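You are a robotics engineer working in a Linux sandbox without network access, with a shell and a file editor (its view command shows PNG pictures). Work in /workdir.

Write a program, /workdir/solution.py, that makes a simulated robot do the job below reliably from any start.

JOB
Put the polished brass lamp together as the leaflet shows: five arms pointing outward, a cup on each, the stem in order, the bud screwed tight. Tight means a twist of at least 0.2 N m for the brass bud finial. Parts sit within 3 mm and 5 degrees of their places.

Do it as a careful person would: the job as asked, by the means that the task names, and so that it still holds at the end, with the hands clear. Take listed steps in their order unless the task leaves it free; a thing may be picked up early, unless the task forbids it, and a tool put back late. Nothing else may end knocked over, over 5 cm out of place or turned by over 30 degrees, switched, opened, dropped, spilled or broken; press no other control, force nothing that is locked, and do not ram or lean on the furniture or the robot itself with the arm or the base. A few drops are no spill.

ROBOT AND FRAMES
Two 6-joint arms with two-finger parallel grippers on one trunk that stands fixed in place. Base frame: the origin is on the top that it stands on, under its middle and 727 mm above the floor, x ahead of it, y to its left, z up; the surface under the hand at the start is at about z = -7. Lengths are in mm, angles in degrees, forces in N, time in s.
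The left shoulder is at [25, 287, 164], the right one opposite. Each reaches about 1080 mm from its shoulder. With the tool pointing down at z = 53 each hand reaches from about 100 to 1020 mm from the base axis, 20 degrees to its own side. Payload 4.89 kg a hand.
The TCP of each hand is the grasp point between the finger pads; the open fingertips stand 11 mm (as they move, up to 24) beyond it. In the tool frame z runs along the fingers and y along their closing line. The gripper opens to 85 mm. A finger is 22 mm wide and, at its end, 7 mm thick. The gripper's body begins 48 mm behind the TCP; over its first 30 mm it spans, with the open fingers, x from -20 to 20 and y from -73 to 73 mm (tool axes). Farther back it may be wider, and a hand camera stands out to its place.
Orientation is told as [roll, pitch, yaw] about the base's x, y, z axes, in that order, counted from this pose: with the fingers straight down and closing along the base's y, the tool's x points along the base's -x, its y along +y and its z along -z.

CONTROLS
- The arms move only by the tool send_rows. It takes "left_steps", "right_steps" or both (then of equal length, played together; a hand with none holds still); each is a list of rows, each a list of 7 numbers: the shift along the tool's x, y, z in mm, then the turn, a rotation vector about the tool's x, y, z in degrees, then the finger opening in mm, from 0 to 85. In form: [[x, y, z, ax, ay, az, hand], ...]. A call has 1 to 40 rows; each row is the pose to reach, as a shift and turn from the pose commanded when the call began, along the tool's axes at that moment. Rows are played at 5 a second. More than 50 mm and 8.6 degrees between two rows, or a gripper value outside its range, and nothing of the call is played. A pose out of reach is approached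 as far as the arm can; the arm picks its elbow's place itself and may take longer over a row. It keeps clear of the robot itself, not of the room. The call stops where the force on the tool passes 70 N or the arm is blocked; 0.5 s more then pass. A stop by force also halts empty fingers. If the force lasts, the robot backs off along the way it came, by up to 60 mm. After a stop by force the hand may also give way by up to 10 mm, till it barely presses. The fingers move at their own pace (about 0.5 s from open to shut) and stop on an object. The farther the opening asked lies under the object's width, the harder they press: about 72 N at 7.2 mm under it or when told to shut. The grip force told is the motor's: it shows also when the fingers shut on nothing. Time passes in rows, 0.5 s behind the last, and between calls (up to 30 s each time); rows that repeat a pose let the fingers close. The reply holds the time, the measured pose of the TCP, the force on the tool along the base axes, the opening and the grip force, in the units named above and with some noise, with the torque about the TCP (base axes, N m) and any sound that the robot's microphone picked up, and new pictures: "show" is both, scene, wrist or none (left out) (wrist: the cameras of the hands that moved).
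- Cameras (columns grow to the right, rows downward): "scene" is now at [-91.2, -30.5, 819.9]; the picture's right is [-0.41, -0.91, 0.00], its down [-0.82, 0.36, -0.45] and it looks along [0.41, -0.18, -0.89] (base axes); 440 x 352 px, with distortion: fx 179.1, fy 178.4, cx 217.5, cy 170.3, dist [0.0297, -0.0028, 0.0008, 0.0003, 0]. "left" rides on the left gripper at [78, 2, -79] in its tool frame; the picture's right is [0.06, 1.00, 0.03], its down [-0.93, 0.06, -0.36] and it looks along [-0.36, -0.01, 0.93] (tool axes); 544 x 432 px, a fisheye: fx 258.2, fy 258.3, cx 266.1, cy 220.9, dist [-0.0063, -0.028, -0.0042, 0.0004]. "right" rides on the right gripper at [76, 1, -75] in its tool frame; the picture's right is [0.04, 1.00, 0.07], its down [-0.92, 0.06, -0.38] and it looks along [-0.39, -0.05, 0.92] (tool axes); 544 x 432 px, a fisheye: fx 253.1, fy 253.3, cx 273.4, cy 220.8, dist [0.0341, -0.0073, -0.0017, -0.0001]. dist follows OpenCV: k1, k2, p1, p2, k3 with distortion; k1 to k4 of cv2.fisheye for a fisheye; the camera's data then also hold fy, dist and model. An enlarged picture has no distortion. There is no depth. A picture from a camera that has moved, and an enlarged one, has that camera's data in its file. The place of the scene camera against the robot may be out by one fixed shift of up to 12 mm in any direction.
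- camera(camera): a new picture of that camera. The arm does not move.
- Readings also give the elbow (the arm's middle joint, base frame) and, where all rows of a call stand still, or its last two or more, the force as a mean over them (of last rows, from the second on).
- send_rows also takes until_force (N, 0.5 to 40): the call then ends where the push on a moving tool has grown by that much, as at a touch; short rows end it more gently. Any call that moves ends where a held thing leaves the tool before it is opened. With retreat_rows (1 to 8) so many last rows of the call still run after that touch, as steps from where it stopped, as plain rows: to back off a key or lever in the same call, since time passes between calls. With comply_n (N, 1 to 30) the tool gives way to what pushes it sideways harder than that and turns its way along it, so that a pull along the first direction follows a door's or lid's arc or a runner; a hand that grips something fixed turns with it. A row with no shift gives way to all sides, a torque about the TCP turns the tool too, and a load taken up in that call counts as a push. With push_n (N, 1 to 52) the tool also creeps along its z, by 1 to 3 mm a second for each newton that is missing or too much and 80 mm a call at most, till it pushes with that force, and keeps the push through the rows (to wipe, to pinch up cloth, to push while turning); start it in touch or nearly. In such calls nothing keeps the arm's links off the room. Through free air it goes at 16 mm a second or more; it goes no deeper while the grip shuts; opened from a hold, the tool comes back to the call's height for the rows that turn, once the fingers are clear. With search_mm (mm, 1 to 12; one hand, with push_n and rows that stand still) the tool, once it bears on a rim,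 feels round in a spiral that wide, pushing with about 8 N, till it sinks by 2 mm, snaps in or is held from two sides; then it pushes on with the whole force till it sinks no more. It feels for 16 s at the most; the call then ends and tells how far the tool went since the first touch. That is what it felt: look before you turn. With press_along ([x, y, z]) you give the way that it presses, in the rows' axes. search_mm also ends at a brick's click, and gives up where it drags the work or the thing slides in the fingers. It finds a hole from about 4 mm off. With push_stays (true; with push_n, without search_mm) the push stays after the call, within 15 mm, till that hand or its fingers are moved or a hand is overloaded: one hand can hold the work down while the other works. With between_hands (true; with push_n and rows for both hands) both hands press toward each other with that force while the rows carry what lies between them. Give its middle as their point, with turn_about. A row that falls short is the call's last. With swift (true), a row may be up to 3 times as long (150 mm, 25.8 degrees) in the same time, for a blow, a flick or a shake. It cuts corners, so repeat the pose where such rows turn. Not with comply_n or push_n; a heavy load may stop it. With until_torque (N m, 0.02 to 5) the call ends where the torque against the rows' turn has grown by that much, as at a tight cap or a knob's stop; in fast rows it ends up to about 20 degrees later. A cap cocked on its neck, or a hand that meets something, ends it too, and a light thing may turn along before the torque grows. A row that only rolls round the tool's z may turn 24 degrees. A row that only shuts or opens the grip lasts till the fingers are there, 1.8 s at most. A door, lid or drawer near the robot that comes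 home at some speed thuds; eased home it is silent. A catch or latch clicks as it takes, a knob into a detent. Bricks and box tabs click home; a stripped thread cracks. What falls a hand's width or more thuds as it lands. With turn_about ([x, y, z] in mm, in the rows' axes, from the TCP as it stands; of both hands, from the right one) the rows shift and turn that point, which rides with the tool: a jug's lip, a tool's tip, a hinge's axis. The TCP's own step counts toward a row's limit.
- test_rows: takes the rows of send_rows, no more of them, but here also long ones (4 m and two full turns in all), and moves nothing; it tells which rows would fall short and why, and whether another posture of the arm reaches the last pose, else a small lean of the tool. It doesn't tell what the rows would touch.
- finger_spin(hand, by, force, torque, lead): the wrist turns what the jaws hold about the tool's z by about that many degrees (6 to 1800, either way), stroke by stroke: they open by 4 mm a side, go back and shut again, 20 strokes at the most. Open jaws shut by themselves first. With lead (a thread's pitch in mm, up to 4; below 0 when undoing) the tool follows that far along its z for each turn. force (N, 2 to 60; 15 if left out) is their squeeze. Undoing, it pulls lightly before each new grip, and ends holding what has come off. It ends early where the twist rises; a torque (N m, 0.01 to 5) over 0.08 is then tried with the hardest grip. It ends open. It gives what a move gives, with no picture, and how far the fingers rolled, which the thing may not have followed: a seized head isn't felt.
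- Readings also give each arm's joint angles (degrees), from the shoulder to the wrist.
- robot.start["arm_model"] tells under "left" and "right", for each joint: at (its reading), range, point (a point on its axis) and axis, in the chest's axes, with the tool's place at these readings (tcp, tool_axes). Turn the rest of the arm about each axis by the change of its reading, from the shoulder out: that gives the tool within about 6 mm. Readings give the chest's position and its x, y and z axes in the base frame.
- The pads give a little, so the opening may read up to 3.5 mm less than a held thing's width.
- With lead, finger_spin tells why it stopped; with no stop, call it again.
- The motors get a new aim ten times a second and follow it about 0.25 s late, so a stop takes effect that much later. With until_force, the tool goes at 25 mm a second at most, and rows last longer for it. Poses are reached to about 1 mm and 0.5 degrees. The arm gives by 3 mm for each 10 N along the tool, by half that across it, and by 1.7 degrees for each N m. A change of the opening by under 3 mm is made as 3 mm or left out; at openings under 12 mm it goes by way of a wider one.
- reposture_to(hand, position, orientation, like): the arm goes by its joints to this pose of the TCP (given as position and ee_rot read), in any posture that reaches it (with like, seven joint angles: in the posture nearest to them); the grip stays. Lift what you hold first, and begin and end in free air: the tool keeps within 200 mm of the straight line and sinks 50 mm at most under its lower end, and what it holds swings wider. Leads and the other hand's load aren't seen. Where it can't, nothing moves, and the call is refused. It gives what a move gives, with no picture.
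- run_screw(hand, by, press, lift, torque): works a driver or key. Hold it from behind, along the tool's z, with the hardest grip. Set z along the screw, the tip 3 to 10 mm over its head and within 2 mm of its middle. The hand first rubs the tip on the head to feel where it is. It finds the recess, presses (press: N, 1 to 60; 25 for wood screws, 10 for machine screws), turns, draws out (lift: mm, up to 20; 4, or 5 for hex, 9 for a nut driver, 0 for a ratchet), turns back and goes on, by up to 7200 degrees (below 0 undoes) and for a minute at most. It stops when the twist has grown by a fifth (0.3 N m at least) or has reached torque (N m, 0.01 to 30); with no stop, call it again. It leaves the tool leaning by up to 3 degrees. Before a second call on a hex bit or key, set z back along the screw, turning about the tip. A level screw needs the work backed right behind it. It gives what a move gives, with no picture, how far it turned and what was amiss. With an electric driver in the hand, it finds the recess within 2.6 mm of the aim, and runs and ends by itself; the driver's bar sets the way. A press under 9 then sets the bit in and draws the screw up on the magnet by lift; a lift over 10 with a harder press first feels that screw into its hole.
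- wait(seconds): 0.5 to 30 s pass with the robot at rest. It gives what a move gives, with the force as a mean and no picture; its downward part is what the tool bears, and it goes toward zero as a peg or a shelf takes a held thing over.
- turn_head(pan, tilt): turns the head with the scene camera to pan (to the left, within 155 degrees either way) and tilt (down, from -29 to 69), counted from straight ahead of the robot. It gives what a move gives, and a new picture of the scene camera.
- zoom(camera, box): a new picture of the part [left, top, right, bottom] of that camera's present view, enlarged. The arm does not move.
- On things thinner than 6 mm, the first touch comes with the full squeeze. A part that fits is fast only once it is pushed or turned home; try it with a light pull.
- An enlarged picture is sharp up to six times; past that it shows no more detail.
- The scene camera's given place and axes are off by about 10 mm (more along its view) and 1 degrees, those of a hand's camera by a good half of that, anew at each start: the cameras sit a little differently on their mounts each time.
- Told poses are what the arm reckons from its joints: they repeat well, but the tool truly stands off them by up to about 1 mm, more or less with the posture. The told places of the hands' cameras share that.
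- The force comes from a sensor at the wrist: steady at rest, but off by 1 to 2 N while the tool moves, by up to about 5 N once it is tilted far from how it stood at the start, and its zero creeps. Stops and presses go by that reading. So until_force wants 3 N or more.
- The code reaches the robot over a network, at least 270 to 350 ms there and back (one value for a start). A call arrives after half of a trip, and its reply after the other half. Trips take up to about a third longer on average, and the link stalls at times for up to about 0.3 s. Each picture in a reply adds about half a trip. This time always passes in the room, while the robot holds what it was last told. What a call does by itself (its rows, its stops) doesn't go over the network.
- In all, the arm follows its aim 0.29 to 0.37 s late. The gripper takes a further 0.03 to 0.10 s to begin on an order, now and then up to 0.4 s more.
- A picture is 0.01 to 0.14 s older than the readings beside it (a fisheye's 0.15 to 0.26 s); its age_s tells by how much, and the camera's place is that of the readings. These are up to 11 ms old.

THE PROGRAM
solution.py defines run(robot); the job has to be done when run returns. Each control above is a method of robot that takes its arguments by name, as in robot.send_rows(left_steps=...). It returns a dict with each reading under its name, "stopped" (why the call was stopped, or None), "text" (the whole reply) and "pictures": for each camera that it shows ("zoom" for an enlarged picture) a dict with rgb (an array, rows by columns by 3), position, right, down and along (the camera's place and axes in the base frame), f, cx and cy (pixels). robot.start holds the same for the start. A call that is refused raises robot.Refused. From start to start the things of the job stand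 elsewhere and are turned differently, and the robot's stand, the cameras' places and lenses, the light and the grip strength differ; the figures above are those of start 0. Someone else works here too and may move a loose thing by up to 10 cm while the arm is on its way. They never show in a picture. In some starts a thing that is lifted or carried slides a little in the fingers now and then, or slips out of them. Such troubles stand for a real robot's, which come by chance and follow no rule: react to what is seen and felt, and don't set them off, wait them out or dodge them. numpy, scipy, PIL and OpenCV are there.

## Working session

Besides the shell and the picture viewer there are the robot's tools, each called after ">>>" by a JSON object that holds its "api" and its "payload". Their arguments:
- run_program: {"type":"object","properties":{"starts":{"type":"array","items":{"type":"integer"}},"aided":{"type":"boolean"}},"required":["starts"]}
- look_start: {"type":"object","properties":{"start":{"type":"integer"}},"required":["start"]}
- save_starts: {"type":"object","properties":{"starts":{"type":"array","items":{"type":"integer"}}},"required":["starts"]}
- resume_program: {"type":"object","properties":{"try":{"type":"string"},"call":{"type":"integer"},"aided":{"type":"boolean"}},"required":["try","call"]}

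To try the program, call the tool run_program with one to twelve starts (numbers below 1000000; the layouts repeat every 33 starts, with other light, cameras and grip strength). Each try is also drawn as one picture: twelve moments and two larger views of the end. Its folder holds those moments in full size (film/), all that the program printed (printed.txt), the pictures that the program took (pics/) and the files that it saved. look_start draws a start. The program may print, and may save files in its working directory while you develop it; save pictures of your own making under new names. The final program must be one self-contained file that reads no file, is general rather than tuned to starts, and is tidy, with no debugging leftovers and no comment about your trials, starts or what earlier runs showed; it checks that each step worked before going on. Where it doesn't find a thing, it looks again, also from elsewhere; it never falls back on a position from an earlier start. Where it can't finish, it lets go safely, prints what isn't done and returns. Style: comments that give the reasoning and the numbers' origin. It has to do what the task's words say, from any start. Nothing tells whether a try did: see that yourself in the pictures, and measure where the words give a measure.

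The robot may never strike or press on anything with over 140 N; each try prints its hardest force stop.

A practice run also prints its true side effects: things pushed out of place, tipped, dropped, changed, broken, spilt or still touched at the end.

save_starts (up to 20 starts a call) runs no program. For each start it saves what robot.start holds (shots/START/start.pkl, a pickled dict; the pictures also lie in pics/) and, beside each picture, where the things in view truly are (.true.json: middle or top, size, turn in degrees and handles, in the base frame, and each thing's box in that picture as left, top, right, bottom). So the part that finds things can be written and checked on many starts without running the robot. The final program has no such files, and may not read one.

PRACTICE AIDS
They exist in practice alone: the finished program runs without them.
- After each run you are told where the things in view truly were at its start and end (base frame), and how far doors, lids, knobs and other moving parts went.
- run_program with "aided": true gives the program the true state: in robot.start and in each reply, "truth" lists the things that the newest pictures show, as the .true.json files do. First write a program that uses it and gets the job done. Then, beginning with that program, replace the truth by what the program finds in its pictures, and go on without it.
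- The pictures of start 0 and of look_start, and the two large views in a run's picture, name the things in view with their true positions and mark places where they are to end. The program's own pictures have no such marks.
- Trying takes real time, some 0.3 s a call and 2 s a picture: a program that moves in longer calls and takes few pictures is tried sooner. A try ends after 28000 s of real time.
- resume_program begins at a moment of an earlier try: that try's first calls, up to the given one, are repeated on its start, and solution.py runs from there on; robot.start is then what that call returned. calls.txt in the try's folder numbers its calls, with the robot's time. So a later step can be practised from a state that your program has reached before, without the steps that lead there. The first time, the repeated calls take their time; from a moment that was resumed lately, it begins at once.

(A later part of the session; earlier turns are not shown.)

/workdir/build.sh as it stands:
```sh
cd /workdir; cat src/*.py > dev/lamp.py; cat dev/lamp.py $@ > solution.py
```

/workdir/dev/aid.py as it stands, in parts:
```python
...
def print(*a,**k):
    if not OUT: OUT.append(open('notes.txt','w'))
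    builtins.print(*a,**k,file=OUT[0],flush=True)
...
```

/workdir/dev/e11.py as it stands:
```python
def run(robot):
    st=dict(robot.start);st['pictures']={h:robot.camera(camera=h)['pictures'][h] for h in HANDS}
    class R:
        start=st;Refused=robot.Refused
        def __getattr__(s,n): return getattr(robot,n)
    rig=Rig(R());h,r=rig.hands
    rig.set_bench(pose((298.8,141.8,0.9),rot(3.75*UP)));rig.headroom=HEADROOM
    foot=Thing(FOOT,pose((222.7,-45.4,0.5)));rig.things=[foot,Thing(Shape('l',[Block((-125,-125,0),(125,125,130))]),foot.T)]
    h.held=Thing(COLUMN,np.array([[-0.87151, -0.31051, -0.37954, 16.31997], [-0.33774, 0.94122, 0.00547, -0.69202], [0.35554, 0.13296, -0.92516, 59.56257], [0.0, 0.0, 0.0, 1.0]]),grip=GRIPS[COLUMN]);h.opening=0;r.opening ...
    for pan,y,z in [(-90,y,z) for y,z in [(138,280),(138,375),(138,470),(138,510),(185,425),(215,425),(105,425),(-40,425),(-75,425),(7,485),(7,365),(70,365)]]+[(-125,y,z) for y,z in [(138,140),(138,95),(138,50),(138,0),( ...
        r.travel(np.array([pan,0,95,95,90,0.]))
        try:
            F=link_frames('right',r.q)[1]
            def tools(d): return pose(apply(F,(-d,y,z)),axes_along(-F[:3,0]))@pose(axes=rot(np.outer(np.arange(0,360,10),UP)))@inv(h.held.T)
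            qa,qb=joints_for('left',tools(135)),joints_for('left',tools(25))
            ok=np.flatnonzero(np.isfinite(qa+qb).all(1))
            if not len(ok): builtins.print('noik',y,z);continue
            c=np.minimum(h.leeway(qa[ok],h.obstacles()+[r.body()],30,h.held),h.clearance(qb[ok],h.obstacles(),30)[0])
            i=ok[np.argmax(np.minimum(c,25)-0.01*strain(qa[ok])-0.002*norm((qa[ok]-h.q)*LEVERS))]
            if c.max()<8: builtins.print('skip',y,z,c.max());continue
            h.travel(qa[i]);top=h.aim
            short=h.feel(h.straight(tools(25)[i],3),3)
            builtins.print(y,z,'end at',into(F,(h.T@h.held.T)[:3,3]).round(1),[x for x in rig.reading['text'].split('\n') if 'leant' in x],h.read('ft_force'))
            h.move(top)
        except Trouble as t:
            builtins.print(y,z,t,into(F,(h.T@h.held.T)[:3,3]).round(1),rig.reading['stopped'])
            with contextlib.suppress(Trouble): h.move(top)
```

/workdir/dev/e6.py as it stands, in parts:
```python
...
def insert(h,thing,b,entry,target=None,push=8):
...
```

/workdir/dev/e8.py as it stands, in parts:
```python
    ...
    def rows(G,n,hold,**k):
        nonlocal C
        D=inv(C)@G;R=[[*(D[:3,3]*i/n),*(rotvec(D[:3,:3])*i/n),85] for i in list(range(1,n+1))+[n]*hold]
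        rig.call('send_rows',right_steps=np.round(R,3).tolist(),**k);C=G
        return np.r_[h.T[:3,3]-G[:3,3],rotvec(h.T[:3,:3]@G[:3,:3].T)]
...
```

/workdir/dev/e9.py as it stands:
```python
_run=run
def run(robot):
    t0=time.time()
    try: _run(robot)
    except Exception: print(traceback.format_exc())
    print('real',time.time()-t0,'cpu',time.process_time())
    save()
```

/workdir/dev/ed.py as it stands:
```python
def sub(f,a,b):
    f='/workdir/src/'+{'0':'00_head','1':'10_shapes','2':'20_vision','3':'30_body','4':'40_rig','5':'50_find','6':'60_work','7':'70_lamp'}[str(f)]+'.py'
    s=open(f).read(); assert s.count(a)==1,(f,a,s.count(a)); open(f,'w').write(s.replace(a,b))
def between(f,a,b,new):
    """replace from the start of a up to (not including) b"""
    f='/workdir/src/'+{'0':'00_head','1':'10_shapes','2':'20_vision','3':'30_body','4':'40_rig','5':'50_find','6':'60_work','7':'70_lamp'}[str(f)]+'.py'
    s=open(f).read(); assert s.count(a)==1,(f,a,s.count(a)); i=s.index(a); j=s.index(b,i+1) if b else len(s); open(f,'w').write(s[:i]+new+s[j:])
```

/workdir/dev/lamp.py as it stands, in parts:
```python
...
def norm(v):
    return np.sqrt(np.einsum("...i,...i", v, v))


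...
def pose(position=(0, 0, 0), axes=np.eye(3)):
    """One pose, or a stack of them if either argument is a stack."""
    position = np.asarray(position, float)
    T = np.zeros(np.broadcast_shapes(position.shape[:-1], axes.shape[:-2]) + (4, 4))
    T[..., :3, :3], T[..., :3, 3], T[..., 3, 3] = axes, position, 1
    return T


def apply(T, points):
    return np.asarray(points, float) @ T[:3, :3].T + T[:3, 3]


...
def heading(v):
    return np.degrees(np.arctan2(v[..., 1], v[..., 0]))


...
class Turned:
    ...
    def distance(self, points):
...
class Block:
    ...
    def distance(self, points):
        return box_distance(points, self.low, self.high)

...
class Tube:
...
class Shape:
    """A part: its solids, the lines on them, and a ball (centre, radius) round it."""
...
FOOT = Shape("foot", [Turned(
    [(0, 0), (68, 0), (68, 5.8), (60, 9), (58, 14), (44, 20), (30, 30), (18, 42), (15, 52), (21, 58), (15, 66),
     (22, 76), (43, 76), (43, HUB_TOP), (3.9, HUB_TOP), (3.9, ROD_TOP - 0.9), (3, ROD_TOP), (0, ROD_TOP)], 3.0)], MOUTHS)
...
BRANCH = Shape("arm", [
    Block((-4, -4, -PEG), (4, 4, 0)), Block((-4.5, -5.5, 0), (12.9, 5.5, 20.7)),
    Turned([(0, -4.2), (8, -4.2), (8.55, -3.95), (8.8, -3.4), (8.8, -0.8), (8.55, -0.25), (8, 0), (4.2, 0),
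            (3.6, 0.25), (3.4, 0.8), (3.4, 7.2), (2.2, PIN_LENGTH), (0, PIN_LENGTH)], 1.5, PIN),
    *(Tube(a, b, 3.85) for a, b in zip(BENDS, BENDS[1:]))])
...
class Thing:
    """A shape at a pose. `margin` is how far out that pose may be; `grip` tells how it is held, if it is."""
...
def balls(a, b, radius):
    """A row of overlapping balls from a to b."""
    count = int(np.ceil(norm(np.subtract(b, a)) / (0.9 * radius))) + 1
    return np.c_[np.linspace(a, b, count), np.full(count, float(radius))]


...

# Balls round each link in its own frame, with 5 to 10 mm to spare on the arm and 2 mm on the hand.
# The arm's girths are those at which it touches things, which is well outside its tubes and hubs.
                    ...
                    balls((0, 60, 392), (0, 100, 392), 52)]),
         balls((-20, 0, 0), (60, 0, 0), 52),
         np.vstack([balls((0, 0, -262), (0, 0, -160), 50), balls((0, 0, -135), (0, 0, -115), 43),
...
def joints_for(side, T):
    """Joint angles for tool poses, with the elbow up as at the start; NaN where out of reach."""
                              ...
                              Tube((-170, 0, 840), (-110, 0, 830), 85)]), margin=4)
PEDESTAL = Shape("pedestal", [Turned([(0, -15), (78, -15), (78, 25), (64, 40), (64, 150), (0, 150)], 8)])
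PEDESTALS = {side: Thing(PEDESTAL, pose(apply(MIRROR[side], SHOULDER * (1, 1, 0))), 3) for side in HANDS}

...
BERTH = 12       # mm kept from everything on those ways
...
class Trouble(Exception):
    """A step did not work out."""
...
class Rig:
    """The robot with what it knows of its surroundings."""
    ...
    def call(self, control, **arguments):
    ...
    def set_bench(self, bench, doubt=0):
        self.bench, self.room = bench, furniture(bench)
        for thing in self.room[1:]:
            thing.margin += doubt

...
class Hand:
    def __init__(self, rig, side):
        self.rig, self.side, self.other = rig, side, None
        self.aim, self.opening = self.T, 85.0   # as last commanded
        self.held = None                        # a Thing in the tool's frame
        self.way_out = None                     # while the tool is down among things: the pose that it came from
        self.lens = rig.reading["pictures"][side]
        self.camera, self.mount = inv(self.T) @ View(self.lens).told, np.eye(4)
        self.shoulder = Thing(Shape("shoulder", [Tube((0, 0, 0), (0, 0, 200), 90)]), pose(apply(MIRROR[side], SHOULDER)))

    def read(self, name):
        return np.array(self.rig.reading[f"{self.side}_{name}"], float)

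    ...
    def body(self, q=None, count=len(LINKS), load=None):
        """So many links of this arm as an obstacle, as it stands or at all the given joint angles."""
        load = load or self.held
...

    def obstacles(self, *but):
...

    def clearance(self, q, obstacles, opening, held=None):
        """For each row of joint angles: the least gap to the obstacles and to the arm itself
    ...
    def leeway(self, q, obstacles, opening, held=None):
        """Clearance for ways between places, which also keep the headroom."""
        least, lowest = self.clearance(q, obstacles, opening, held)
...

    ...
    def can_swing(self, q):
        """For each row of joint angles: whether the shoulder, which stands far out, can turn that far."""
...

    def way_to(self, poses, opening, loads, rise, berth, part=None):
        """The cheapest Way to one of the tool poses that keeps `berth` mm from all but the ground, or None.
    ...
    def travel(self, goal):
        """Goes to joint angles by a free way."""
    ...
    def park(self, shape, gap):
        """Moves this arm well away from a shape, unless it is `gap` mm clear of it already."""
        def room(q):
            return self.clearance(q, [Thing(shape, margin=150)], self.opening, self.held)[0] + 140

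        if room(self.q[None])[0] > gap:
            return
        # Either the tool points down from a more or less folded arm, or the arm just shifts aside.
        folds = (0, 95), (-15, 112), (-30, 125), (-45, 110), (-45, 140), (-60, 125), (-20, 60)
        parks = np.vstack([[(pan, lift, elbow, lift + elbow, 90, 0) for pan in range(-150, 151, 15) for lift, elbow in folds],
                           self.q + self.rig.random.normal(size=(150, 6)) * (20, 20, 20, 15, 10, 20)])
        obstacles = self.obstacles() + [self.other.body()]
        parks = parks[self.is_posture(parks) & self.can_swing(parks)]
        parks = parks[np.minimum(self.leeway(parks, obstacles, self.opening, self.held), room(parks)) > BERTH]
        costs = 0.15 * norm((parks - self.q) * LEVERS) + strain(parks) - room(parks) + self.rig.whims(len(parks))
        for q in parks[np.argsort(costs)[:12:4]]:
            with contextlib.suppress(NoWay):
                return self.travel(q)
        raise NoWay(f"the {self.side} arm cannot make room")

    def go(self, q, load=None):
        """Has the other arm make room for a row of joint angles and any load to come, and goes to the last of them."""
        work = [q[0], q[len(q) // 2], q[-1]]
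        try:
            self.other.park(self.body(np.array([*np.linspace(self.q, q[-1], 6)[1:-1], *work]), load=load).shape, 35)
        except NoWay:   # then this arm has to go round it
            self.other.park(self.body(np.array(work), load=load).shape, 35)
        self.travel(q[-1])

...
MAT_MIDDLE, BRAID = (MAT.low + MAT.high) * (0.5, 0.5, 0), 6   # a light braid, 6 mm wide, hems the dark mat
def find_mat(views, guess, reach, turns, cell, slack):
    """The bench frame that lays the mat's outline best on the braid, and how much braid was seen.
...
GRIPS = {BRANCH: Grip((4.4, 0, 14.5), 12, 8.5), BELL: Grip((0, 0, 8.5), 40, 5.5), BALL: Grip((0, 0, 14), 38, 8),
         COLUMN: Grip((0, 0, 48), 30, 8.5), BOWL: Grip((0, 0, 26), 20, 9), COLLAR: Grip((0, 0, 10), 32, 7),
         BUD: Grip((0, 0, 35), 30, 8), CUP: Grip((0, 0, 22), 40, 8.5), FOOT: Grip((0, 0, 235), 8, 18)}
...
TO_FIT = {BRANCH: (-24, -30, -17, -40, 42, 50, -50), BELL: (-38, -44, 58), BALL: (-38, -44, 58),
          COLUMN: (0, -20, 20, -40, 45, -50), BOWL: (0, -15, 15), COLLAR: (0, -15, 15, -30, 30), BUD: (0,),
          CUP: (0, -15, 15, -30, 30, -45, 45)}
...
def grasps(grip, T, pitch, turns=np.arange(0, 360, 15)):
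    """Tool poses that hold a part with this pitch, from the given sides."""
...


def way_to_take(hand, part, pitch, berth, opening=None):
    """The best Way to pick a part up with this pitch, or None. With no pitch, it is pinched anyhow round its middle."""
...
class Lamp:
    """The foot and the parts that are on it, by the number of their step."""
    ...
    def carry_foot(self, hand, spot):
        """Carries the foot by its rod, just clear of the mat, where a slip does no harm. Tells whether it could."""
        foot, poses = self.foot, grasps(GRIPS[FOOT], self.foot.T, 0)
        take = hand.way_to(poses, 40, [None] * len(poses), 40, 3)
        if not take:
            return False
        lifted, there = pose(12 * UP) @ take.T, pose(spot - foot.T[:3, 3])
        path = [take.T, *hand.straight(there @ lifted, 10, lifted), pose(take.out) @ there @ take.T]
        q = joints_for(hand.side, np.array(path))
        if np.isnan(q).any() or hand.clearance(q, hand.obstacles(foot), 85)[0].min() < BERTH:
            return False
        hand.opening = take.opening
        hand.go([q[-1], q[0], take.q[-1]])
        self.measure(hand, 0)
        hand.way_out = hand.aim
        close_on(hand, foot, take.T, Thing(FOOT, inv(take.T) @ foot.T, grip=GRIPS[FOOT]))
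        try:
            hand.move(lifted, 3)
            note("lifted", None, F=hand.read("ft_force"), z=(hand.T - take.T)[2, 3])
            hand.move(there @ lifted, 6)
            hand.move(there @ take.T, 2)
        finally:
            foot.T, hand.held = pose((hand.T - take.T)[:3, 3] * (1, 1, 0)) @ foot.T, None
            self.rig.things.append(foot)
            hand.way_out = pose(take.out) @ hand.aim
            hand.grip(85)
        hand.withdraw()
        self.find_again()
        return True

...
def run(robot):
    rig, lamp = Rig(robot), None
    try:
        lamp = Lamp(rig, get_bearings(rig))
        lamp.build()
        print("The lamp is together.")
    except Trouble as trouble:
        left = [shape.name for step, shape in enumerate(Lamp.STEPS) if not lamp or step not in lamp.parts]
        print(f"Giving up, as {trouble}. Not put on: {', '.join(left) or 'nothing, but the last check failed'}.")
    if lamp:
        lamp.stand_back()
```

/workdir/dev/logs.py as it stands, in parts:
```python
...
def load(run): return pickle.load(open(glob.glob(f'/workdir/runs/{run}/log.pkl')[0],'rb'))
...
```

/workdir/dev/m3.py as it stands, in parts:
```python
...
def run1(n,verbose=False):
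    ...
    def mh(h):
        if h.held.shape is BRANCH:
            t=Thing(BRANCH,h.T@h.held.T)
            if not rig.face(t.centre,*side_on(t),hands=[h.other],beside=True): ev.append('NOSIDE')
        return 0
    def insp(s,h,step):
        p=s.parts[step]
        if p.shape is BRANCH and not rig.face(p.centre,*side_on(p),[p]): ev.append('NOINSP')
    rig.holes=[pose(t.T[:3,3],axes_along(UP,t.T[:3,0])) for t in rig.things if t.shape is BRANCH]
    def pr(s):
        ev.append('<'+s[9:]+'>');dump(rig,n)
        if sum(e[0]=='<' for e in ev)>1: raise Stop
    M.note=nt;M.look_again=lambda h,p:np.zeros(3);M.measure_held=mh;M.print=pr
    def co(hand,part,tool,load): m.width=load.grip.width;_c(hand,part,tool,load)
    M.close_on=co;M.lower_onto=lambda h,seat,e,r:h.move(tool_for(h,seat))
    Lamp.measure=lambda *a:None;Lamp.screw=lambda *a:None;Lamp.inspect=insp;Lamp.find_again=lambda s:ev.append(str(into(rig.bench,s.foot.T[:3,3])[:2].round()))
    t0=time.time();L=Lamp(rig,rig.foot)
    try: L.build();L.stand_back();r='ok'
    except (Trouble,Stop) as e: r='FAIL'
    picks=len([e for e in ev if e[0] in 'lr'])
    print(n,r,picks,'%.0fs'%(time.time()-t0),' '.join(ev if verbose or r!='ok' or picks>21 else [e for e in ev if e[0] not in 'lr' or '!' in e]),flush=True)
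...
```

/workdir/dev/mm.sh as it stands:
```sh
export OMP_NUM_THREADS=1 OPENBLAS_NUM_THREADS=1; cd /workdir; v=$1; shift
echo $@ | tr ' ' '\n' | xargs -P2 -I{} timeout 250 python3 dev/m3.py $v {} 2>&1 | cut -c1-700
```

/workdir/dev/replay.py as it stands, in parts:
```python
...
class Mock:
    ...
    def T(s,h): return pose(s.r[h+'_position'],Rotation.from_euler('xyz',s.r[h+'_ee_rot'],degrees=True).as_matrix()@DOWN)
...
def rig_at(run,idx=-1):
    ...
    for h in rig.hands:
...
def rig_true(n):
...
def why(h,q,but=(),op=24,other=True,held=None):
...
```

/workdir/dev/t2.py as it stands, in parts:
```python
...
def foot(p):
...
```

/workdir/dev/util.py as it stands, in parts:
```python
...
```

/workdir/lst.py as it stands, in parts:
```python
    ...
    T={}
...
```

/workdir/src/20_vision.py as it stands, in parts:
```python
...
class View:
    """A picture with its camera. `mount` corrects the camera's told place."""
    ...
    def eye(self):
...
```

>>> {"api": "save_starts", "payload": {"starts": [100,101,102,103,104,105,106,107,108,109,110,111,112,113,114,115,116,117,118,119]}}

```text
shots/100: start.pkl, pics/000_scene.true.json, pics/000_right.true.json, pics/000_left.true.json
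shots/101: start.pkl, pics/000_scene.true.json, pics/000_right.true.json, pics/000_left.true.json
shots/102: start.pkl, pics/000_scene.true.json, pics/000_right.true.json, pics/000_left.true.json
shots/103: start.pkl, pics/000_scene.true.json, pics/000_right.true.json, pics/000_left.true.json
shots/104: start.pkl, pics/000_scene.true.json, pics/000_right.true.json, pics/000_left.true.json
shots/105: start.pkl, pics/000_scene.true.json, pics/000_right.true.json, pics/000_left.true.json
shots/106: start.pkl, pics/000_scene.true.json, pics/000_right.true.json, pics/000_left.true.json
shots/107: start.pkl, pics/000_scene.true.json, pics/000_right.true.json, pics/000_left.true.json
shots/108: start.pkl, pics/000_scene.true.json, pics/000_right.true.json, pics/000_left.true.json
shots/109: start.pkl, pics/000_scene.true.json, pics/000_right.true.json, pics/000_left.true.json
shots/110: start.pkl, pics/000_scene.true.json, pics/000_right.true.json, pics/000_left.true.json
shots/111: start.pkl, pics/000_scene.true.json, pics/000_right.true.json, pics/000_left.true.json
shots/112: start.pkl, pics/000_scene.true.json, pics/000_right.true.json, pics/000_left.true.json
shots/113: start.pkl, pics/000_scene.true.json, pics/000_right.true.json, pics/000_left.true.json
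shots/114: start.pkl, pics/000_scene.true.json, pics/000_right.true.json, pics/000_left.true.json
shots/115: start.pkl, pics/000_scene.true.json, pics/000_right.true.json, pics/000_left.true.json
shots/116: start.pkl, pics/000_scene.true.json, pics/000_right.true.json, pics/000_left.true.json
shots/117: start.pkl, pics/000_scene.true.json, pics/000_right.true.json, pics/000_left.true.json
shots/118: start.pkl, pics/000_scene.true.json, pics/000_right.true.json, pics/000_left.true.json
shots/119: start.pkl, pics/000_scene.true.json, pics/000_right.true.json, pics/000_left.true.json
```

```bash
cd /workdir/dev && cat t10.py; cat > t29.py <<'E'
from replay import *
out=[]
for n in list(range(40))+list(range(100,120)):
    st=pickle.load(open(f'/workdir/shots/{n}/start.pkl','rb'));B=rig_true(n%33).bench
    views=[View(p) for p in st['pictures'].values()]
    b,braid=find_mat(views,pose((350,350,4)),560,np.arange(-48,40,2),5,15)
    out.append((round(float(braid),2),n,int(norm((apply(b,MAT_MIDDLE)-apply(B,MAT_MIDDLE))[:2])),round(float(heading(b[:,0])-heading(B[:,0])),1),int(heading(B[:,0])),st['head pan, tilt'][0]))
out.sort();print(out[:10]);print(sorted(out,key=lambda o:-o[2])[:6]);print(min(o[4] for o in out),max(o[4] for o in out))
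E
python3 t29.py
```

```text
from util import *
from lst import things
from ortho import rackframe
for s in range(40):
    F=rackframe(things(s));d=pickle.load(open(f'shots/{s}/start.pkl','rb'));V=[View(p) for p in d['pictures'].values()]
    t=time.time();B,sc=find_mat(V,pose((350,350,4)),560,np.arange(-48,40,2),5,15)
    print(s,into(F,apply(B,MAT_MIDDLE))[:2].round()-MAT_MIDDLE[:2],round(heading((inv(F)@B)[:,0]),1),round(sc,2),end=' | ')
print(time.time()-t)Traceback (most recent call last):
  File "/workdir/dev/t29.py", line 4, in <module>
    st=pickle.load(open(f'/workdir/shots/{n}/start.pkl','rb'));B=rig_true(n%33).bench
                                                                 ~~~~~~~~^^^^^^
  File "/workdir/dev/replay.py", line 35, in rig_true
    C=np.array([a['centre'] for a in truth if 'arm' in a['name']]);d=C[-1]-C[0]
                                                                     ~^^^^
IndexError: index -1 is out of bounds for axis 0 with size 0
```

```bash
cd /workdir && cat lst.py dev/lst.py 2>/dev/null; cat dev/util.py; ls shots | tr '\n' ' '; ls shots/0 shots/100
```

```text
import json,pickle,sys
def things(s):
    T={}
    for c in ['scene','left','right']:
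        try: d=json.load(open(f'shots/{s}/pics/000_{c}.true.json'))
        except Exception: continue
        for t in d['things']:
            T[(t['name'],tuple(t['centre']))]=t
    return list(T.values())
if __name__=='__main__':
  for s in sys.argv[1:]:
    d=pickle.load(open(f'shots/{s}/start.pkl','rb'))
    print('==',s,d['left_position'],d['right_position'],d['head pan, tilt'])
    for t in things(s): print('  ',t['name'],t['centre'],t['size'],t['yaw'],t['tilt'],t['foot_top_z'],{k:v for k,v in t.items() if k not in('name','centre','size','yaw','tilt','foot_top_z','box')})
import sys,pickle,glob,time; sys.path.insert(0,'/workdir/dev');sys.path.insert(0,'/workdir')
from lamp import *
np.set_printoptions(precision=2,suppress=True,linewidth=170)
def draw(v,items,sc=1,text=''):
    im=cv2.resize(v.rgb,None,fx=sc,fy=sc,interpolation=cv2.INTER_CUBIC).copy()
    for shape,T in items:
        _,uv,n=v.edges_of(shape,T);s=edge_equations(v,shape,T,0.6)[3]
        for p,w in zip(uv,s): cv2.circle(im,tuple(int(x) for x in np.round(((p+.5)*sc-.5)*16)),12,(int(255*(1-w)),int(255*w),255 if w<.3 else 0),-1,cv2.LINE_AA,4)
    for i,t in enumerate(text.split('\n')): cv2.putText(im,t,(3,14+14*i),0,.45,(255,255,255),1,cv2.LINE_AA)
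    return im
def tile(ims,cols,out='/workdir/pics/m0.png'):
    h=max(i.shape[0] for i in ims);w=max(i.shape[1] for i in ims);W=np.zeros((h*((len(ims)+cols-1)//cols),w*cols,3),'u1')
    for k,i in enumerate(ims): W[k//cols*h:k//cols*h+i.shape[0],k%cols*w:k%cols*w+i.shape[1]]=i
    cv2.imwrite(out,W[...,::-1])
0 1 10 100 101 102 103 104 105 106 107 108 109 11 110 111 112 113 114 115 116 117 118 119 12 13 14 15 16 17 18 19 2 20 21 22 23 24 25 26 27 28 29 3 30 31 32 33 34 35 36 37 38 39 4 5 6 7 8 9 shots/0:
pics
start.pkl

shots/100:
pics
start.pkl
```

```bash
cd /workdir && python3 dev/t29.py; sed -i 's/rig.holes=\[pose(t.T\[:3,3\],axes_along(UP,t.T\[:3,0\])) for t in rig.things if t.shape is BRANCH\]/rig.holes={i:pose(t.T[:3,3],axes_along(UP,t.T[:3,0])) for i,t in enumerate(rig.things) if t.shape is BRANCH}/' dev/m3.py; (sh dev/mm.sh q $(seq 0 32) > /tmp/mock.txt 2>&1 &) ; sleep 400; cat /tmp/mock.txt
```

```text
[(0.78, 28, 11, 1.0, 1, 1.1), (0.81, 102, 12, -1.2, 7, -15.5), (0.82, 24, 3, 0.2, 3, -13.6), (0.83, 18, 31, -0.9, -3, -2.6), (0.88, 117, 20, 1.1, -3, -7.9), (0.9, 33, 14, 0.5, 0, -19.7), (0.92, 22, 0, 0.1, 11, -0.7), (0.94, 17, 13, 0.9, 3, -9.6), (0.95, 118, 6, -0.5, 8, -6.0), (0.96, 114, 13, 1.5, -1, -16.6)]
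[(0.83, 18, 31, -0.9, -3, -2.6), (0.88, 117, 20, 1.1, -3, -7.9), (1.04, 7, 18, 1.9, -5, -19.5), (1.3, 106, 17, -0.1, -5, -16.5), (1.4, 25, 17, 0.7, 11, -6.5), (1.14, 16, 16, 1.6, 12, -12.8)]
-30 14
```

```bash
cd /workdir && cat > /tmp/p2.py <<'E'
import sys;sys.path.insert(0,'/workdir/dev')
from ed import *
between(5,"def get_bearings(rig):","    for hand in rig.hands:   # up over",'''def spot_bench(rig, again):
    """A first idea of the bench from the pictures at the start. If need be, the head looks about for more."""
    views = [View(picture) for picture in rig.robot.start["pictures"].values()]
    for pans in ((), (-30, 0, 30))[again:]:
        views += [View(rig.call("turn_head", pan=pan, tilt=60)["pictures"]["scene"]) for pan in pans]
        # The mat may lie anywhere in the arms' reach ahead, more or less across the robot.
        bench, braid = find_mat(views, pose((350, 350, 4)), 560, np.arange(-48, 40, 2), 5, 15)
        if braid > 0.7:
            return bench
    raise Trouble("the mat was not found")


def get_bearings(rig, again=False):
    """Finds the bench and the foot, and calibrates both hand cameras. Gives the foot."""
    bench = spot_bench(rig, again)
    rig.set_bench(bench, 25)
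''')
E
python3 /tmp/p2.py; sleep 420; cat /tmp/mock.txt; ps aux | grep m3.py | head -3
```

```text
0 ok 18 38s [  13. -182.]
1 ok 19 46s [-108. -243.]
3 ok 18 27s [  11. -266.]
2 FAIL 20 37s rbud15 larm28 rarm28 rarm28 larm28 rarm21 lbell15 lbell38 lball38 lcolum0 rbowl0 rcolla15 rbud58 rbud0 [  12. -233.] lcup0 lcup0 lcup15 lcup15 rcup15 <the left arm cannot make room.> rcup15 <the left arm cannot make room.>
4 ok 17 38s [ -89. -181.]
5 ok 17 50s [ -54. -247.]
6 FAIL 2 55s <stands close to a shoulder and cannot be moved.> lbell15 larm45 NOSIDE <the arm cannot be got at.>
7 ok 18 43s [ -93. -254.]
8 FAIL 18 35s rarm26 rarm26 larm19 larm26 rarm26 rbell38 lball38 rcolum0 lbowl0 rcolla0 rbud23 rbud0 [  21. -160.] rcup0 rcup0 lcup0 lcup0 rcup0 <the left arm cannot make room.> rcup0 <the left arm cannot make room.>
9 ok 17 46s [   9. -213.]
10 ok 17 45s [   4. -198.]
11 ok 19 32s NOSIDE [  -1. -137.]
12 ok 17 41s [-133. -237.]
13 ok 18 55s [ -43. -253.]
15 ok 18 32s [ -16. -281.]
14 FAIL 18 48s rbud15 rarm26 rarm26 larm26 ('right', [7, -11, 100, 83, 87, -142], ([], 'self', 60, 'low', 306), [-63, 30, 91, 31, 74, 31], ([], 'self', 60, 'low', 163), 'other', [62, 23, 91, 119, 113, 77]) NOSIDE rarm26 rarm26 rbell38 lball38 rcolum0 rbowl15 lcolla15 rbud58 rbud0 [  -5. -239.] rcup0 rcup0 rcup0 rcup48 <the left arm cannot make room.> rcup48 <the left arm cannot make room.>
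17 ok 18 29s [ -91. -185.]
16 FAIL 18 53s rarm28 rarm28 rarm28 rarm28 rarm28 rbell38 lball38 rcolum20 rbowl0 rcolla0 rbud43 rbud0 [  -5. -171.] rcup0 rcup0 lcup0 lcup0 rcup7 <the left arm cannot make room.> rcup7 <the left arm cannot make room.>
18 ok 18 36s [  -2. -268.]
19 ok 17 33s [ -13. -225.]
20 ok 18 30s [ -13. -245.]
21 ok 17 41s [-122. -158.]
22 FAIL 7 36s rcup20!ROUGH lcup15 rarm26 rarm26 rarm26 rarm44 <the left arm cannot make room.> rarm44 <the left arm cannot make room.>
Traceback (most recent call last):
  File "/workdir/dev/m3.py", line 41, in <module>
    for n in sys.argv[2:]: run1(int(n),sys.argv[1]=='v')
                           ~~~~^^^^^^^^^^^^^^^^^^^^^^^^^
  File "/workdir/dev/m3.py", line 37, in run1
    try: L.build();L.stand_back();r='ok'
         ~~~~~~~^^
  File "/workdir/dev/lamp.py", line 2043, in build
    self.persist(partial(self.put_on, step), shape)
    ~~~~~~~~~~~~^^^^^^^^^^^^^^^^^^^^^^^^^^^^^^^^^^^
  File "/workdir/dev/lamp.py", line 2033, in persist
    return job()
  File "/workdir/dev/lamp.py", line 2000, in put_on
    hand = fetch(self, shape, goal, rise)
  File "/workdir/dev/lamp.py", line 1766, in fetch
    if not any(move_away(rig, part, direct) for part in parts):
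           ~~~^^^^^^^^^^^^^^^^^^^^^^^^^^^^^^^^^^^^^^^^^^^^^^^^
  File "/workdir/dev/lamp.py", line 1766, in <genexpr>
    if not any(move_away(rig, part, direct) for part in parts):
               ~~~~~~~~~^^^^^^^^^^^^^^^^^^^
  File "/workdir/dev/lamp.py", line 1742, in move_away
    return any(shift(rig, part, berth, None, wanted) or lay_elsewhere(rig, part, berth)
           ~~~^^^^^^^^^^^^^^^^^^^^^^^^^^^^^^^^^^^^^^^^^^^^^^^^^^^^^^^^^^^^^^^^^^^^^^^^^
  File "/workdir/dev/lamp.py", line 1742, in <genexpr>
    return any(shift(rig, part, berth, None, wanted) or lay_elsewhere(rig, part, berth)
               ~~~~~^^^^^^^^^^^^^^^^^^^^^^^^^^^^^^^^
  File "/workdir/dev/lamp.py", line 1707, in shift
    set_down(plan.hand, spot)
    ~~~~~~~~^^^^^^^^^^^^^^^^^
  File "/workdir/dev/lamp.py", line 1666, in set_down
    lower_onto(hand, goal, PEG)
    ~~~~~~~~~~^^^^^^^^^^^^^^^^^
TypeError: run1.<locals>.<lambda>() missing 1 required positional argument: 'r'
25 FAIL 17 31s rarm26 rarm26 rarm26 larm26 rarm26 lbell38 lball38 rcolum20 rbowl0 rcolla0 rbud40!ROUGH rbud0 [  20. -187.] lcup0 lcup0 rcup0 <the left arm cannot make room.> lcup0 rcup0 <the left arm cannot make room.>
24 ok 18 42s [-128. -164.]
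26 ok 18 27s [ -44. -270.]
27 ok 18 29s [  -2. -210.]
29 ok 17 28s [ -12. -238.]
28 ok 18 44s [  13. -215.]
30 ok 17 30s [ -93. -214.]
31 ok 18 34s [ -31. -243.]
32 ok 18 47s ('left', [67, 2, 124, 171, 107, 69], ([], 'self', 60, 'low', 215), [116, 0, 122, 179, 118, 61], ([('walls', 12.5)], 'self', 60, 'low', 303), 'other', [3, -23, 136, 115, 66, -86]) [  20. -276.]
agent     7296  0.0  0.0   4320  2676 ?        S    13:40   0:00 grep m3.py
```

```bash
cd /workdir && python3 - <<'E'
s=open('dev/e11.py').read()
a=s.index("    for pan,y,z in");b=s.index("        r.travel(np")
s=s[:a]+"    rig.headroom=35\n    for pan,y,z in [(-150,y,z) for y,z in [(0,60),(0,30),(0,0),(-45,0),(40,0),(0,-35),(0,-70),(0,-100),(138,-40),(138,-75),(80,-50),(190,-45)]]:\n"+s[b:]
s=s.replace("h.clearance(qb[ok],h.obstacles(),30)[0])","np.min([h.clearance(qa[ok]+t*(qb-qa)[ok],h.obstacles()[:-1],30)[0] for t in (.25,.5,.75,1)],0))").replace("tools(25)","tools(40)")
open('dev/e11.py','w').write(s)
E
sh build.sh dev/aid.py dev/e11.py
```

```text
(no output)
```

>>> {"api": "resume_program", "payload": {"try": "021_start37", "call": 241}}

```text
start 37: the program ran to its end; ended at 701 s after 36 calls; force stops 0; side effects: lamp column is still touched; picture: runs/025_start37/film.png
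truly, at the start (base frame, mm): branch lamp foot middle [222.0, -45.0, 134.0], turned 41.0 degrees; brass lamp arm middle [186.0, 134.0, 37.0], turned 94.0 degrees; brass lamp arm middle [242.0, 138.0, 37.0], turned 94.0 degrees; brass lamp arm middle [298.0, 142.0, 37.0], turned 94.0 degrees; brass lamp arm middle [354.0, 146.0, 37.0], turned 94.0 degrees; brass lamp arm middle [410.0, 150.0, 37.0], turned 94.0 degrees; small oil cup middle [224.0, -406.0, 14.0], turned 120.0 degrees; small oil cup middle [377.0, -267.0, 14.0], turned -70.0 degrees; small oil cup middle [379.0, 323.0, 14.0], turned -12.0 degrees; small oil cup middle [303.0, 248.0, 14.0], turned 55.0 degrees; small oil cup middle [409.0, 237.0, 14.0], turned -164.0 degrees; brass bell piece middle [153.0, 279.0, 14.0], turned 139.0 degrees; brass ball piece middle [311.0, 308.0, 15.0], turned -84.0 degrees; brass column middle [140.0, -300.0, 7.0], turned -86.0 degrees; large oil bowl middle [471.0, -437.0, 18.0], turned 2.0 degrees; brass collar middle [252.0, -298.0, 9.0], turned 114.0 degrees
truly, at the end (base frame, mm): branch lamp foot middle [222.0, -45.0, 134.0], turned 41.0 degrees; brass lamp arm middle [187.0, -105.0, 102.0], turned -121.0 degrees; brass lamp arm middle [268.0, -97.0, 102.0], turned -49.0 degrees; brass lamp arm middle [155.0, -30.0, 102.0], turned 167.0 degrees; brass lamp arm middle [286.0, -18.0, 102.0], turned 23.0 degrees; brass lamp arm middle [216.0, 24.0, 102.0], turned 95.0 degrees; small oil cup middle [224.0, -406.0, 14.0], turned 120.0 degrees; small oil cup middle [377.0, -267.0, 14.0], turned -70.0 degrees; small oil cup middle [379.0, 323.0, 14.0], turned -12.0 degrees; brass bell piece middle [223.0, -46.0, 112.0], turned -71.0 degrees; brass ball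 piece middle [222.0, -45.0, 139.0], turned 21.0 degrees; brass column middle [240.0, -408.0, 110.0], turned -75.0 degrees; large oil bowl middle [471.0, -437.0, 18.0], turned 2.0 degrees; brass collar middle [252.0, -298.0, 9.0], turned 114.0 degrees; brass bud finial middle [503.0, -65.0, 23.0], turned 49.0 degrees; brass lamp board middle [314.0, -87.0, 13.0], turned -86.0 degrees
0 60 end at [-71.9  -0.7  60. ] ['the right upper arm leant on something, up to 7 N'] [3.3 4.4 3. ]
0 30 end at [-79.1   0.5  29.6] ['the right upper arm leant on something, up to 8 N'] [4.  4.4 1.9]
0 0 end at [-79.    0.2  -0.1] ['the right upper arm leant on something, up to 7 N'] [2.9 4.7 3.1]
-45 0 end at [-67.4 -45.1  -0.2] ['the right upper arm leant on something, up to 6 N'] [3.6 3.9 2.4]
40 0 end at [-79.   40.1  -0.6] ['the right upper arm leant on something, up to 6 N'] [4.3 3.7 2.1]
0 -35 end at [-77.2  -0.4 -35.3] ['the right upper arm leant on something, up to 7 N'] [3.9 4.4 2. ]
0 -70 end at [-90.5  -0.1 -69.9] [] [3.5 3.1 2.4]
0 -100 end at [ -95.4    0.2 -100.1] [] [4.4 4.3 2.3]
138 -40 end at [-74.  138.7 -40.4] ['the right upper arm leant on something, up to 5 N'] [3.4 3.8 1.9]
138 -75 end at [-49.7 138.  -76.1] ['the right upper arm leant on something, up to 5 N'] [3.3 2.8 0.5]
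80 -50 end at [-47.8  80.1 -50.9] ['the right upper arm leant on something, up to 6 N'] [3.6 4.2 0.3]
skip 190 -45 -6.319909563088316
```

```bash
cd /workdir && cat > /tmp/p3.py <<'E'
import sys;sys.path.insert(0,'/workdir/dev')
from ed import *
between(3,"# Balls round each link in its own frame","         balls((-20, 0, 0), (60, 0, 0), 52),","""# Balls round each link in its own frame. The arm's girths are those at which it touches things, which is
# well outside its tubes and hubs. The farther out a link, the more is added: 10 mm at the wrist, 2 on the hand.
LINKS = [np.vstack([balls((0, 0, -15), (0, 0, 15), 80), balls((0, 68, 10), (0, 135, 0), 80)]),
         np.vstack([balls((0, 136, 30), (0, 136, 55), 86), balls((0, 138, 110), (0, 138, 340), 58),
                    balls((0, 115, 406), (0, 155, 406), 94)]),
         np.vstack([balls((0, 15, 0), (0, 15, 30), 87), balls((0, 7, 70), (0, 7, 392), 72),
                    balls((0, 60, 392), (0, 100, 392), 52)]),
""")
between(3,'PEDESTAL = Shape(',"PEDESTALS =",'PEDESTAL = Shape("pedestal", [Tube((0, 0, 40), (0, 0, 50), 96)])\n')
sub(4,"        parks = parks[np.minimum(self.leeway(parks, obstacles, self.opening, self.held), room(parks)) > BERTH]",
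"        parks = parks[np.minimum(self.leeway(parks, obstacles, self.opening, self.held), room(parks) + 3) > BERTH]")
sub(4,"self.opening, self.held)[0] + 140","self.opening, self.held)[0] + 150")
sub(4,"load=load).shape, 35)\n        except","load=load).shape, 45)\n        except")
sub(4,"load=load).shape, 35)\n","load=load).shape, 45)\n")
sub(7,'''    rig, lamp = Rig(robot), None
    try:
        lamp = Lamp(rig, get_bearings(rig))
''','''    rig, lamp = Rig(robot), None
    try:
        for attempt in range(4):
            try:
                lamp = lamp or Lamp(rig, get_bearings(rig, attempt > 1))
            except Trouble as trouble:
                print(f"Trouble: {trouble}.")
        if not lamp:
            raise Trouble("the workplace cannot be made out")
''')
E
python3 /tmp/p3.py; sed -i 's/M.lower_onto=lambda h,seat,e,r:/M.lower_onto=lambda h,seat,e,r=1:/' dev/m3.py; sh build.sh dev/aid.py dev/e9.py; sh dev/mm.sh q 2 6 8 14 16 22 23 25 4 11 0 1
```

```text
2 ok 19 37s [  12. -233.]
6 FAIL 2 54s <stands close to a shoulder and cannot be moved.> lbell15 larm45 NOSIDE <the arm cannot be got at.>
8 ok 17 40s [  21. -160.]
14 ok 18 43s ('right', [7, -11, 100, 83, 87, -142], ([], 'self', 60, 'low', 306), [-66, 12, 115, 42, 70, 62], ([], 'self', 60, 'low', 151), 'other', [62, 23, 91, 119, 113, 77]) NOSIDE [  -5. -239.]
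16 ok 18 46s ('left', [21, 11, 81, 74, 60, -148], ([], 'self', 60, 'low', 294), [15, -20, 60, 40, 90, 0], ([], 'self', 60, 'low', 472), 'other', [63, 21, 93, 92, 107, 144]) [  -5. -171.]
22 FAIL 7 33s rcup20!ROUGH lcup15 rarm26 rarm26 rarm26 rarm44 <the left arm cannot make room.> rarm44 <the left arm cannot make room.>
23 ok 20 34s [ -25. -230.]
25 ok 17 28s rbud40!ROUGH [  20. -187.]
11 ok 19 29s NOSIDE [  -1. -137.]
4 ok 17 41s [ -89. -181.]
0 ok 18 40s [  13. -182.]
1 ok 19 36s [-108. -243.]
```

```bash
cd /workdir && cat > dev/t30.py <<'E'
from replay import *
rig=rig_true(6);l,r=rig.hands;foot=rig.foot
print(foot.T[:3,3],l.q,r.q)
pans=np.arange(-165,165,3.);q=np.outer(pans,np.eye(6)[0]);print(pans[l.can_swing(q)][[0,-1]])
poses=grasps(GRIPS[FOOT],foot.T,0)
for h in rig.hands:
    print(h.side,h.way_to(poses,40,[None]*len(poses),40,3) is not None)
    Q=joints_for(h.side,poses)
    for q in Q[::4]:
        if np.isfinite(q[0]): print(q.round(),why(h,q,[foot],40,False),h.can_swing(q[None]))
rig=rig_at('mock_start22');l,r=rig.hands
print(l.q,r.q,pans[l.can_swing(np.outer(pans,np.eye(6)[0]))][[0,-1]],r.held)
for t in rig.things:
    if t.shape is BRANCH and t.T[2,3]<50:
        print(t.T[:3,3])
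        for p in TO_FIT[BRANCH]:
            for h in rig.hands:
                w=way_to_take(h,t,p,3)
                if w: print(h.side,p,w.cost,[round(float(h.clearance(w.q,[h.other.shoulder],23,x)[0].min())) for x in (None,w.load)], (h.other.shoulder.distance(h.body(w.q,load=w.load).shape.solids[0].rows[:,:3])-h.body(w.q,load=w.load).shape.solids[0].rows[:,3]).min())
E
python3 dev/t30.py
```

```text
[263.  510.    1.7] [-88.8  -5.1  95.9  90.7  90.  -88.8] [38.9  5.2 81.5 86.8 90.  39. ]
[-93. 162.]
left True
[-61. -48. 133.  85.  90.  -0.] ([('trunk', 11.6)], 'self', 60, 'low', 218) [ True]
[-61. -48. 133.  85.  90.  60.] ([('trunk', 11.6)], 'self', 60, 'low', 218) [ True]
[-61. -48. 133.  85.  90. 120.] ([('trunk', 11.6)], 'self', 60, 'low', 218) [ True]
[ -61.  -48.  133.   85.   90. -120.] ([('trunk', 11.6)], 'self', 60, 'low', 218) [ True]
[-61. -48. 133.  85.  90. -60.] ([('trunk', 11.6)], 'self', 60, 'low', 218) [ True]
right False
[ 13.99 -32.37 136.01  95.37  45.33 -54.8 ] [ 54.96 -18.53 140.33 141.84 103.48  32.57] [-165.  153.] None
[116.21  82.36  34.3 ]
right -24 156.15495505722043 [60, 60] 77.66443422080263
right -30 170.45984744691282 [52, 52] 52.42759506006166
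right -17 139.56842460582556 [60, 60] 106.75151637550303
right -40 194.18555064146113 [14, 14] 13.60258764634446
right 42 178.27650901523435 [6, 6] 6.479599028616633
[335.21 128.36  34.3 ]
left -24 90.56095901663602 [60, 60] 498.0702961801918
right -24 92.22033063433194 [60, 60] 161.68399195895387
left -30 101.38781547453473 [60, 60] 497.9190676669523
right -30 105.7696196605116 [60, 60] 144.01373984409105
left -17 77.89122556483235 [60, 60] 494.5931933410966
right -17 84.47200681504341 [60, 60] 184.65958179519026
right -40 131.85757199612516 [60, 60] 119.28590399649738
right 42 109.88655421488136 [60, 60] 115.13074689502307
right 50 138.0948593214116 [39, 39] 101.11672748561227
right -50 179.69687281468362 [60, 60] 101.11672748561227
```

```bash
cd /workdir && cat > /tmp/p4.py <<'E'
import sys;sys.path.insert(0,'/workdir/dev')
from ed import *
sub(4,"Tube((0, 0, 0), (0, 0, 200), 90)","Tube((0, 0, -15), (0, 0, 200), 93)")
sub(3,"(0, 155, 406), 94)","(0, 155, 406), 91)")
sub(3,"(0, 15, 30), 87)","(0, 15, 30), 84)")
sub(7,"foot, poses = self.foot, grasps(GRIPS[FOOT], self.foot.T, 0)","foot, poses = self.foot, np.vstack([grasps(GRIPS[FOOT], self.foot.T, pitch) for pitch in (0, -20, 20)])")
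E
python3 /tmp/p4.py; sh build.sh dev/aid.py dev/e9.py; sh dev/mm.sh v 6 22 11 23; grep -n "def grasps" -A7 src/60_work.py
```

```text
6 ok 18 31s FOOT [  80. -270.] lball30 larm28 larm27 larm27 larm45 larm45 lbell38 lball38 lcolum0 lbowl0 lcolla0 lbud43 lbud0 [  80. -270.] lcup0 lcup0 lcup0 lcup47 lcup30
22 FAIL 7 35s rcup20!ROUGH lcup15 rarm26 rarm26 rarm26 rarm44 <the left arm cannot make room.> rarm44 <the left arm cannot make room.>
11 ok 19 28s lball15 larm26 larm26 larm26 larm19 larm26 NOSIDE lbell15 lbell38 lball38 lcolum0 lbowl0 lcolla15 lbud43 lbud0 [  -1. -137.] lcup0 lcup0 lcup0 lcup0 lcup15
23 ok 20 40s rcup27 lbud2 larm28 larm28 larm27 larm27 rarm19 rarm17 lbell38 rball38 lcolum0 lbowl0 lcolla0 rbud43 lbud0 [ -25. -230.] lcup0 lcup0 lcup0 lcup15 rcup35
38:def grasps(grip, T, pitch, turns=np.arange(0, 360, 15)):
39-    """Tool poses that hold a part with this pitch, from the given sides."""
40-    axes = T[:3, :3] @ rot(np.outer(turns, UP)) @ rot(pitch * EY) @ DOWN
41-    # Leaning pads take the part near their lower corner, which keeps that corner off the ground.
42-    across = np.clip(-2 * axes[:, 2, 0], -1, 1) * (11 - grip.inset)
43-    return pose(apply(T, grip.point), axes) @ pose(-np.outer(across, EX) - (fingertip(grip.width) - grip.inset) * UP)
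44-
45-
```

```bash
cd /workdir && cat > dev/t30.py <<'E'
from replay import *
rig=rig_at('mock_start22');l,r=rig.hands
t=[t for t in rig.things if t.shape is BRANCH and t.T[2,3]<50][0]
w=way_to_take(r,t,42,3);r.opening=w.opening
q=w.q;B=r.body(np.array([q[0],q[len(q)//2],q[-1]]),load=w.load)
print(l.q,r.q,q[0],q[-1])
for pan in range(-150,151,30):
    print(pan,[(int(l.clearance(Q:=np.array([(pan,a,b,a+b,90,0.)]),[Thing(B.shape)],l.opening)[0][0]),int(l.leeway(Q,l.obstacles()+[r.body()],l.opening)[0])) for a,b in ((0, 95), (-15, 112), (-30, 125), (-45, 110), (-45, 140), (-60, 125), (-20, 60))])
E
python3 dev/t30.py
```

```text
[ 13.99 -32.37 136.01  95.37  45.33 -54.8 ] [ 54.96 -18.53 140.33 141.85 103.48  32.57] [ 77.08  37.07  83.83  79.66 106.93 -18.37] [ 77.08  29.08  71.    58.84 106.93 -18.37]
-150 [(32, -259), (32, -190), (32, -123), (25, -41), (8, -64), (28, -26), (32, -75)]
-120 [(32, -299), (32, -238), (-49, -142), (-117, -24), (-117, -58), (-100, 39), (20, -74)]
-90 [(32, -280), (16, -179), (-86, -81), (-130, 39), (-130, 5), (-140, 19), (-17, -45)]
-60 [(-4, -135), (-33, -52), (-104, 22), (-101, 25), (-101, 25), (-93, -49), (-48, -110)]
-30 [(-69, -88), (-94, -31), (-97, 20), (-94, 22), (-94, 22), (-91, 26), (-91, -110)]
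0 [(-99, -33), (-90, -2), (-77, 60), (-69, 58), (-69, 60), (-62, 60), (-86, -47)]
30 [(-42, 59), (-54, 60), (-81, 7), (-61, -51), (-79, -51), (-77, -96), (-23, 30)]
60 [(-84, -60), (-93, 12), (-78, -59), (-51, -142), (-75, -142), (-11, -206), (24, 4)]
90 [(-54, -59), (-67, -47), (-63, -99), (32, -181), (-59, -181), (32, -244), (32, -36)]
120 [(32, -20), (16, -50), (4, -123), (32, -185), (-23, -185), (32, -234), (32, -75)]
150 [(32, -16), (32, -48), (32, -79), (32, -105), (23, -105), (32, -125), (32, -59)]
```

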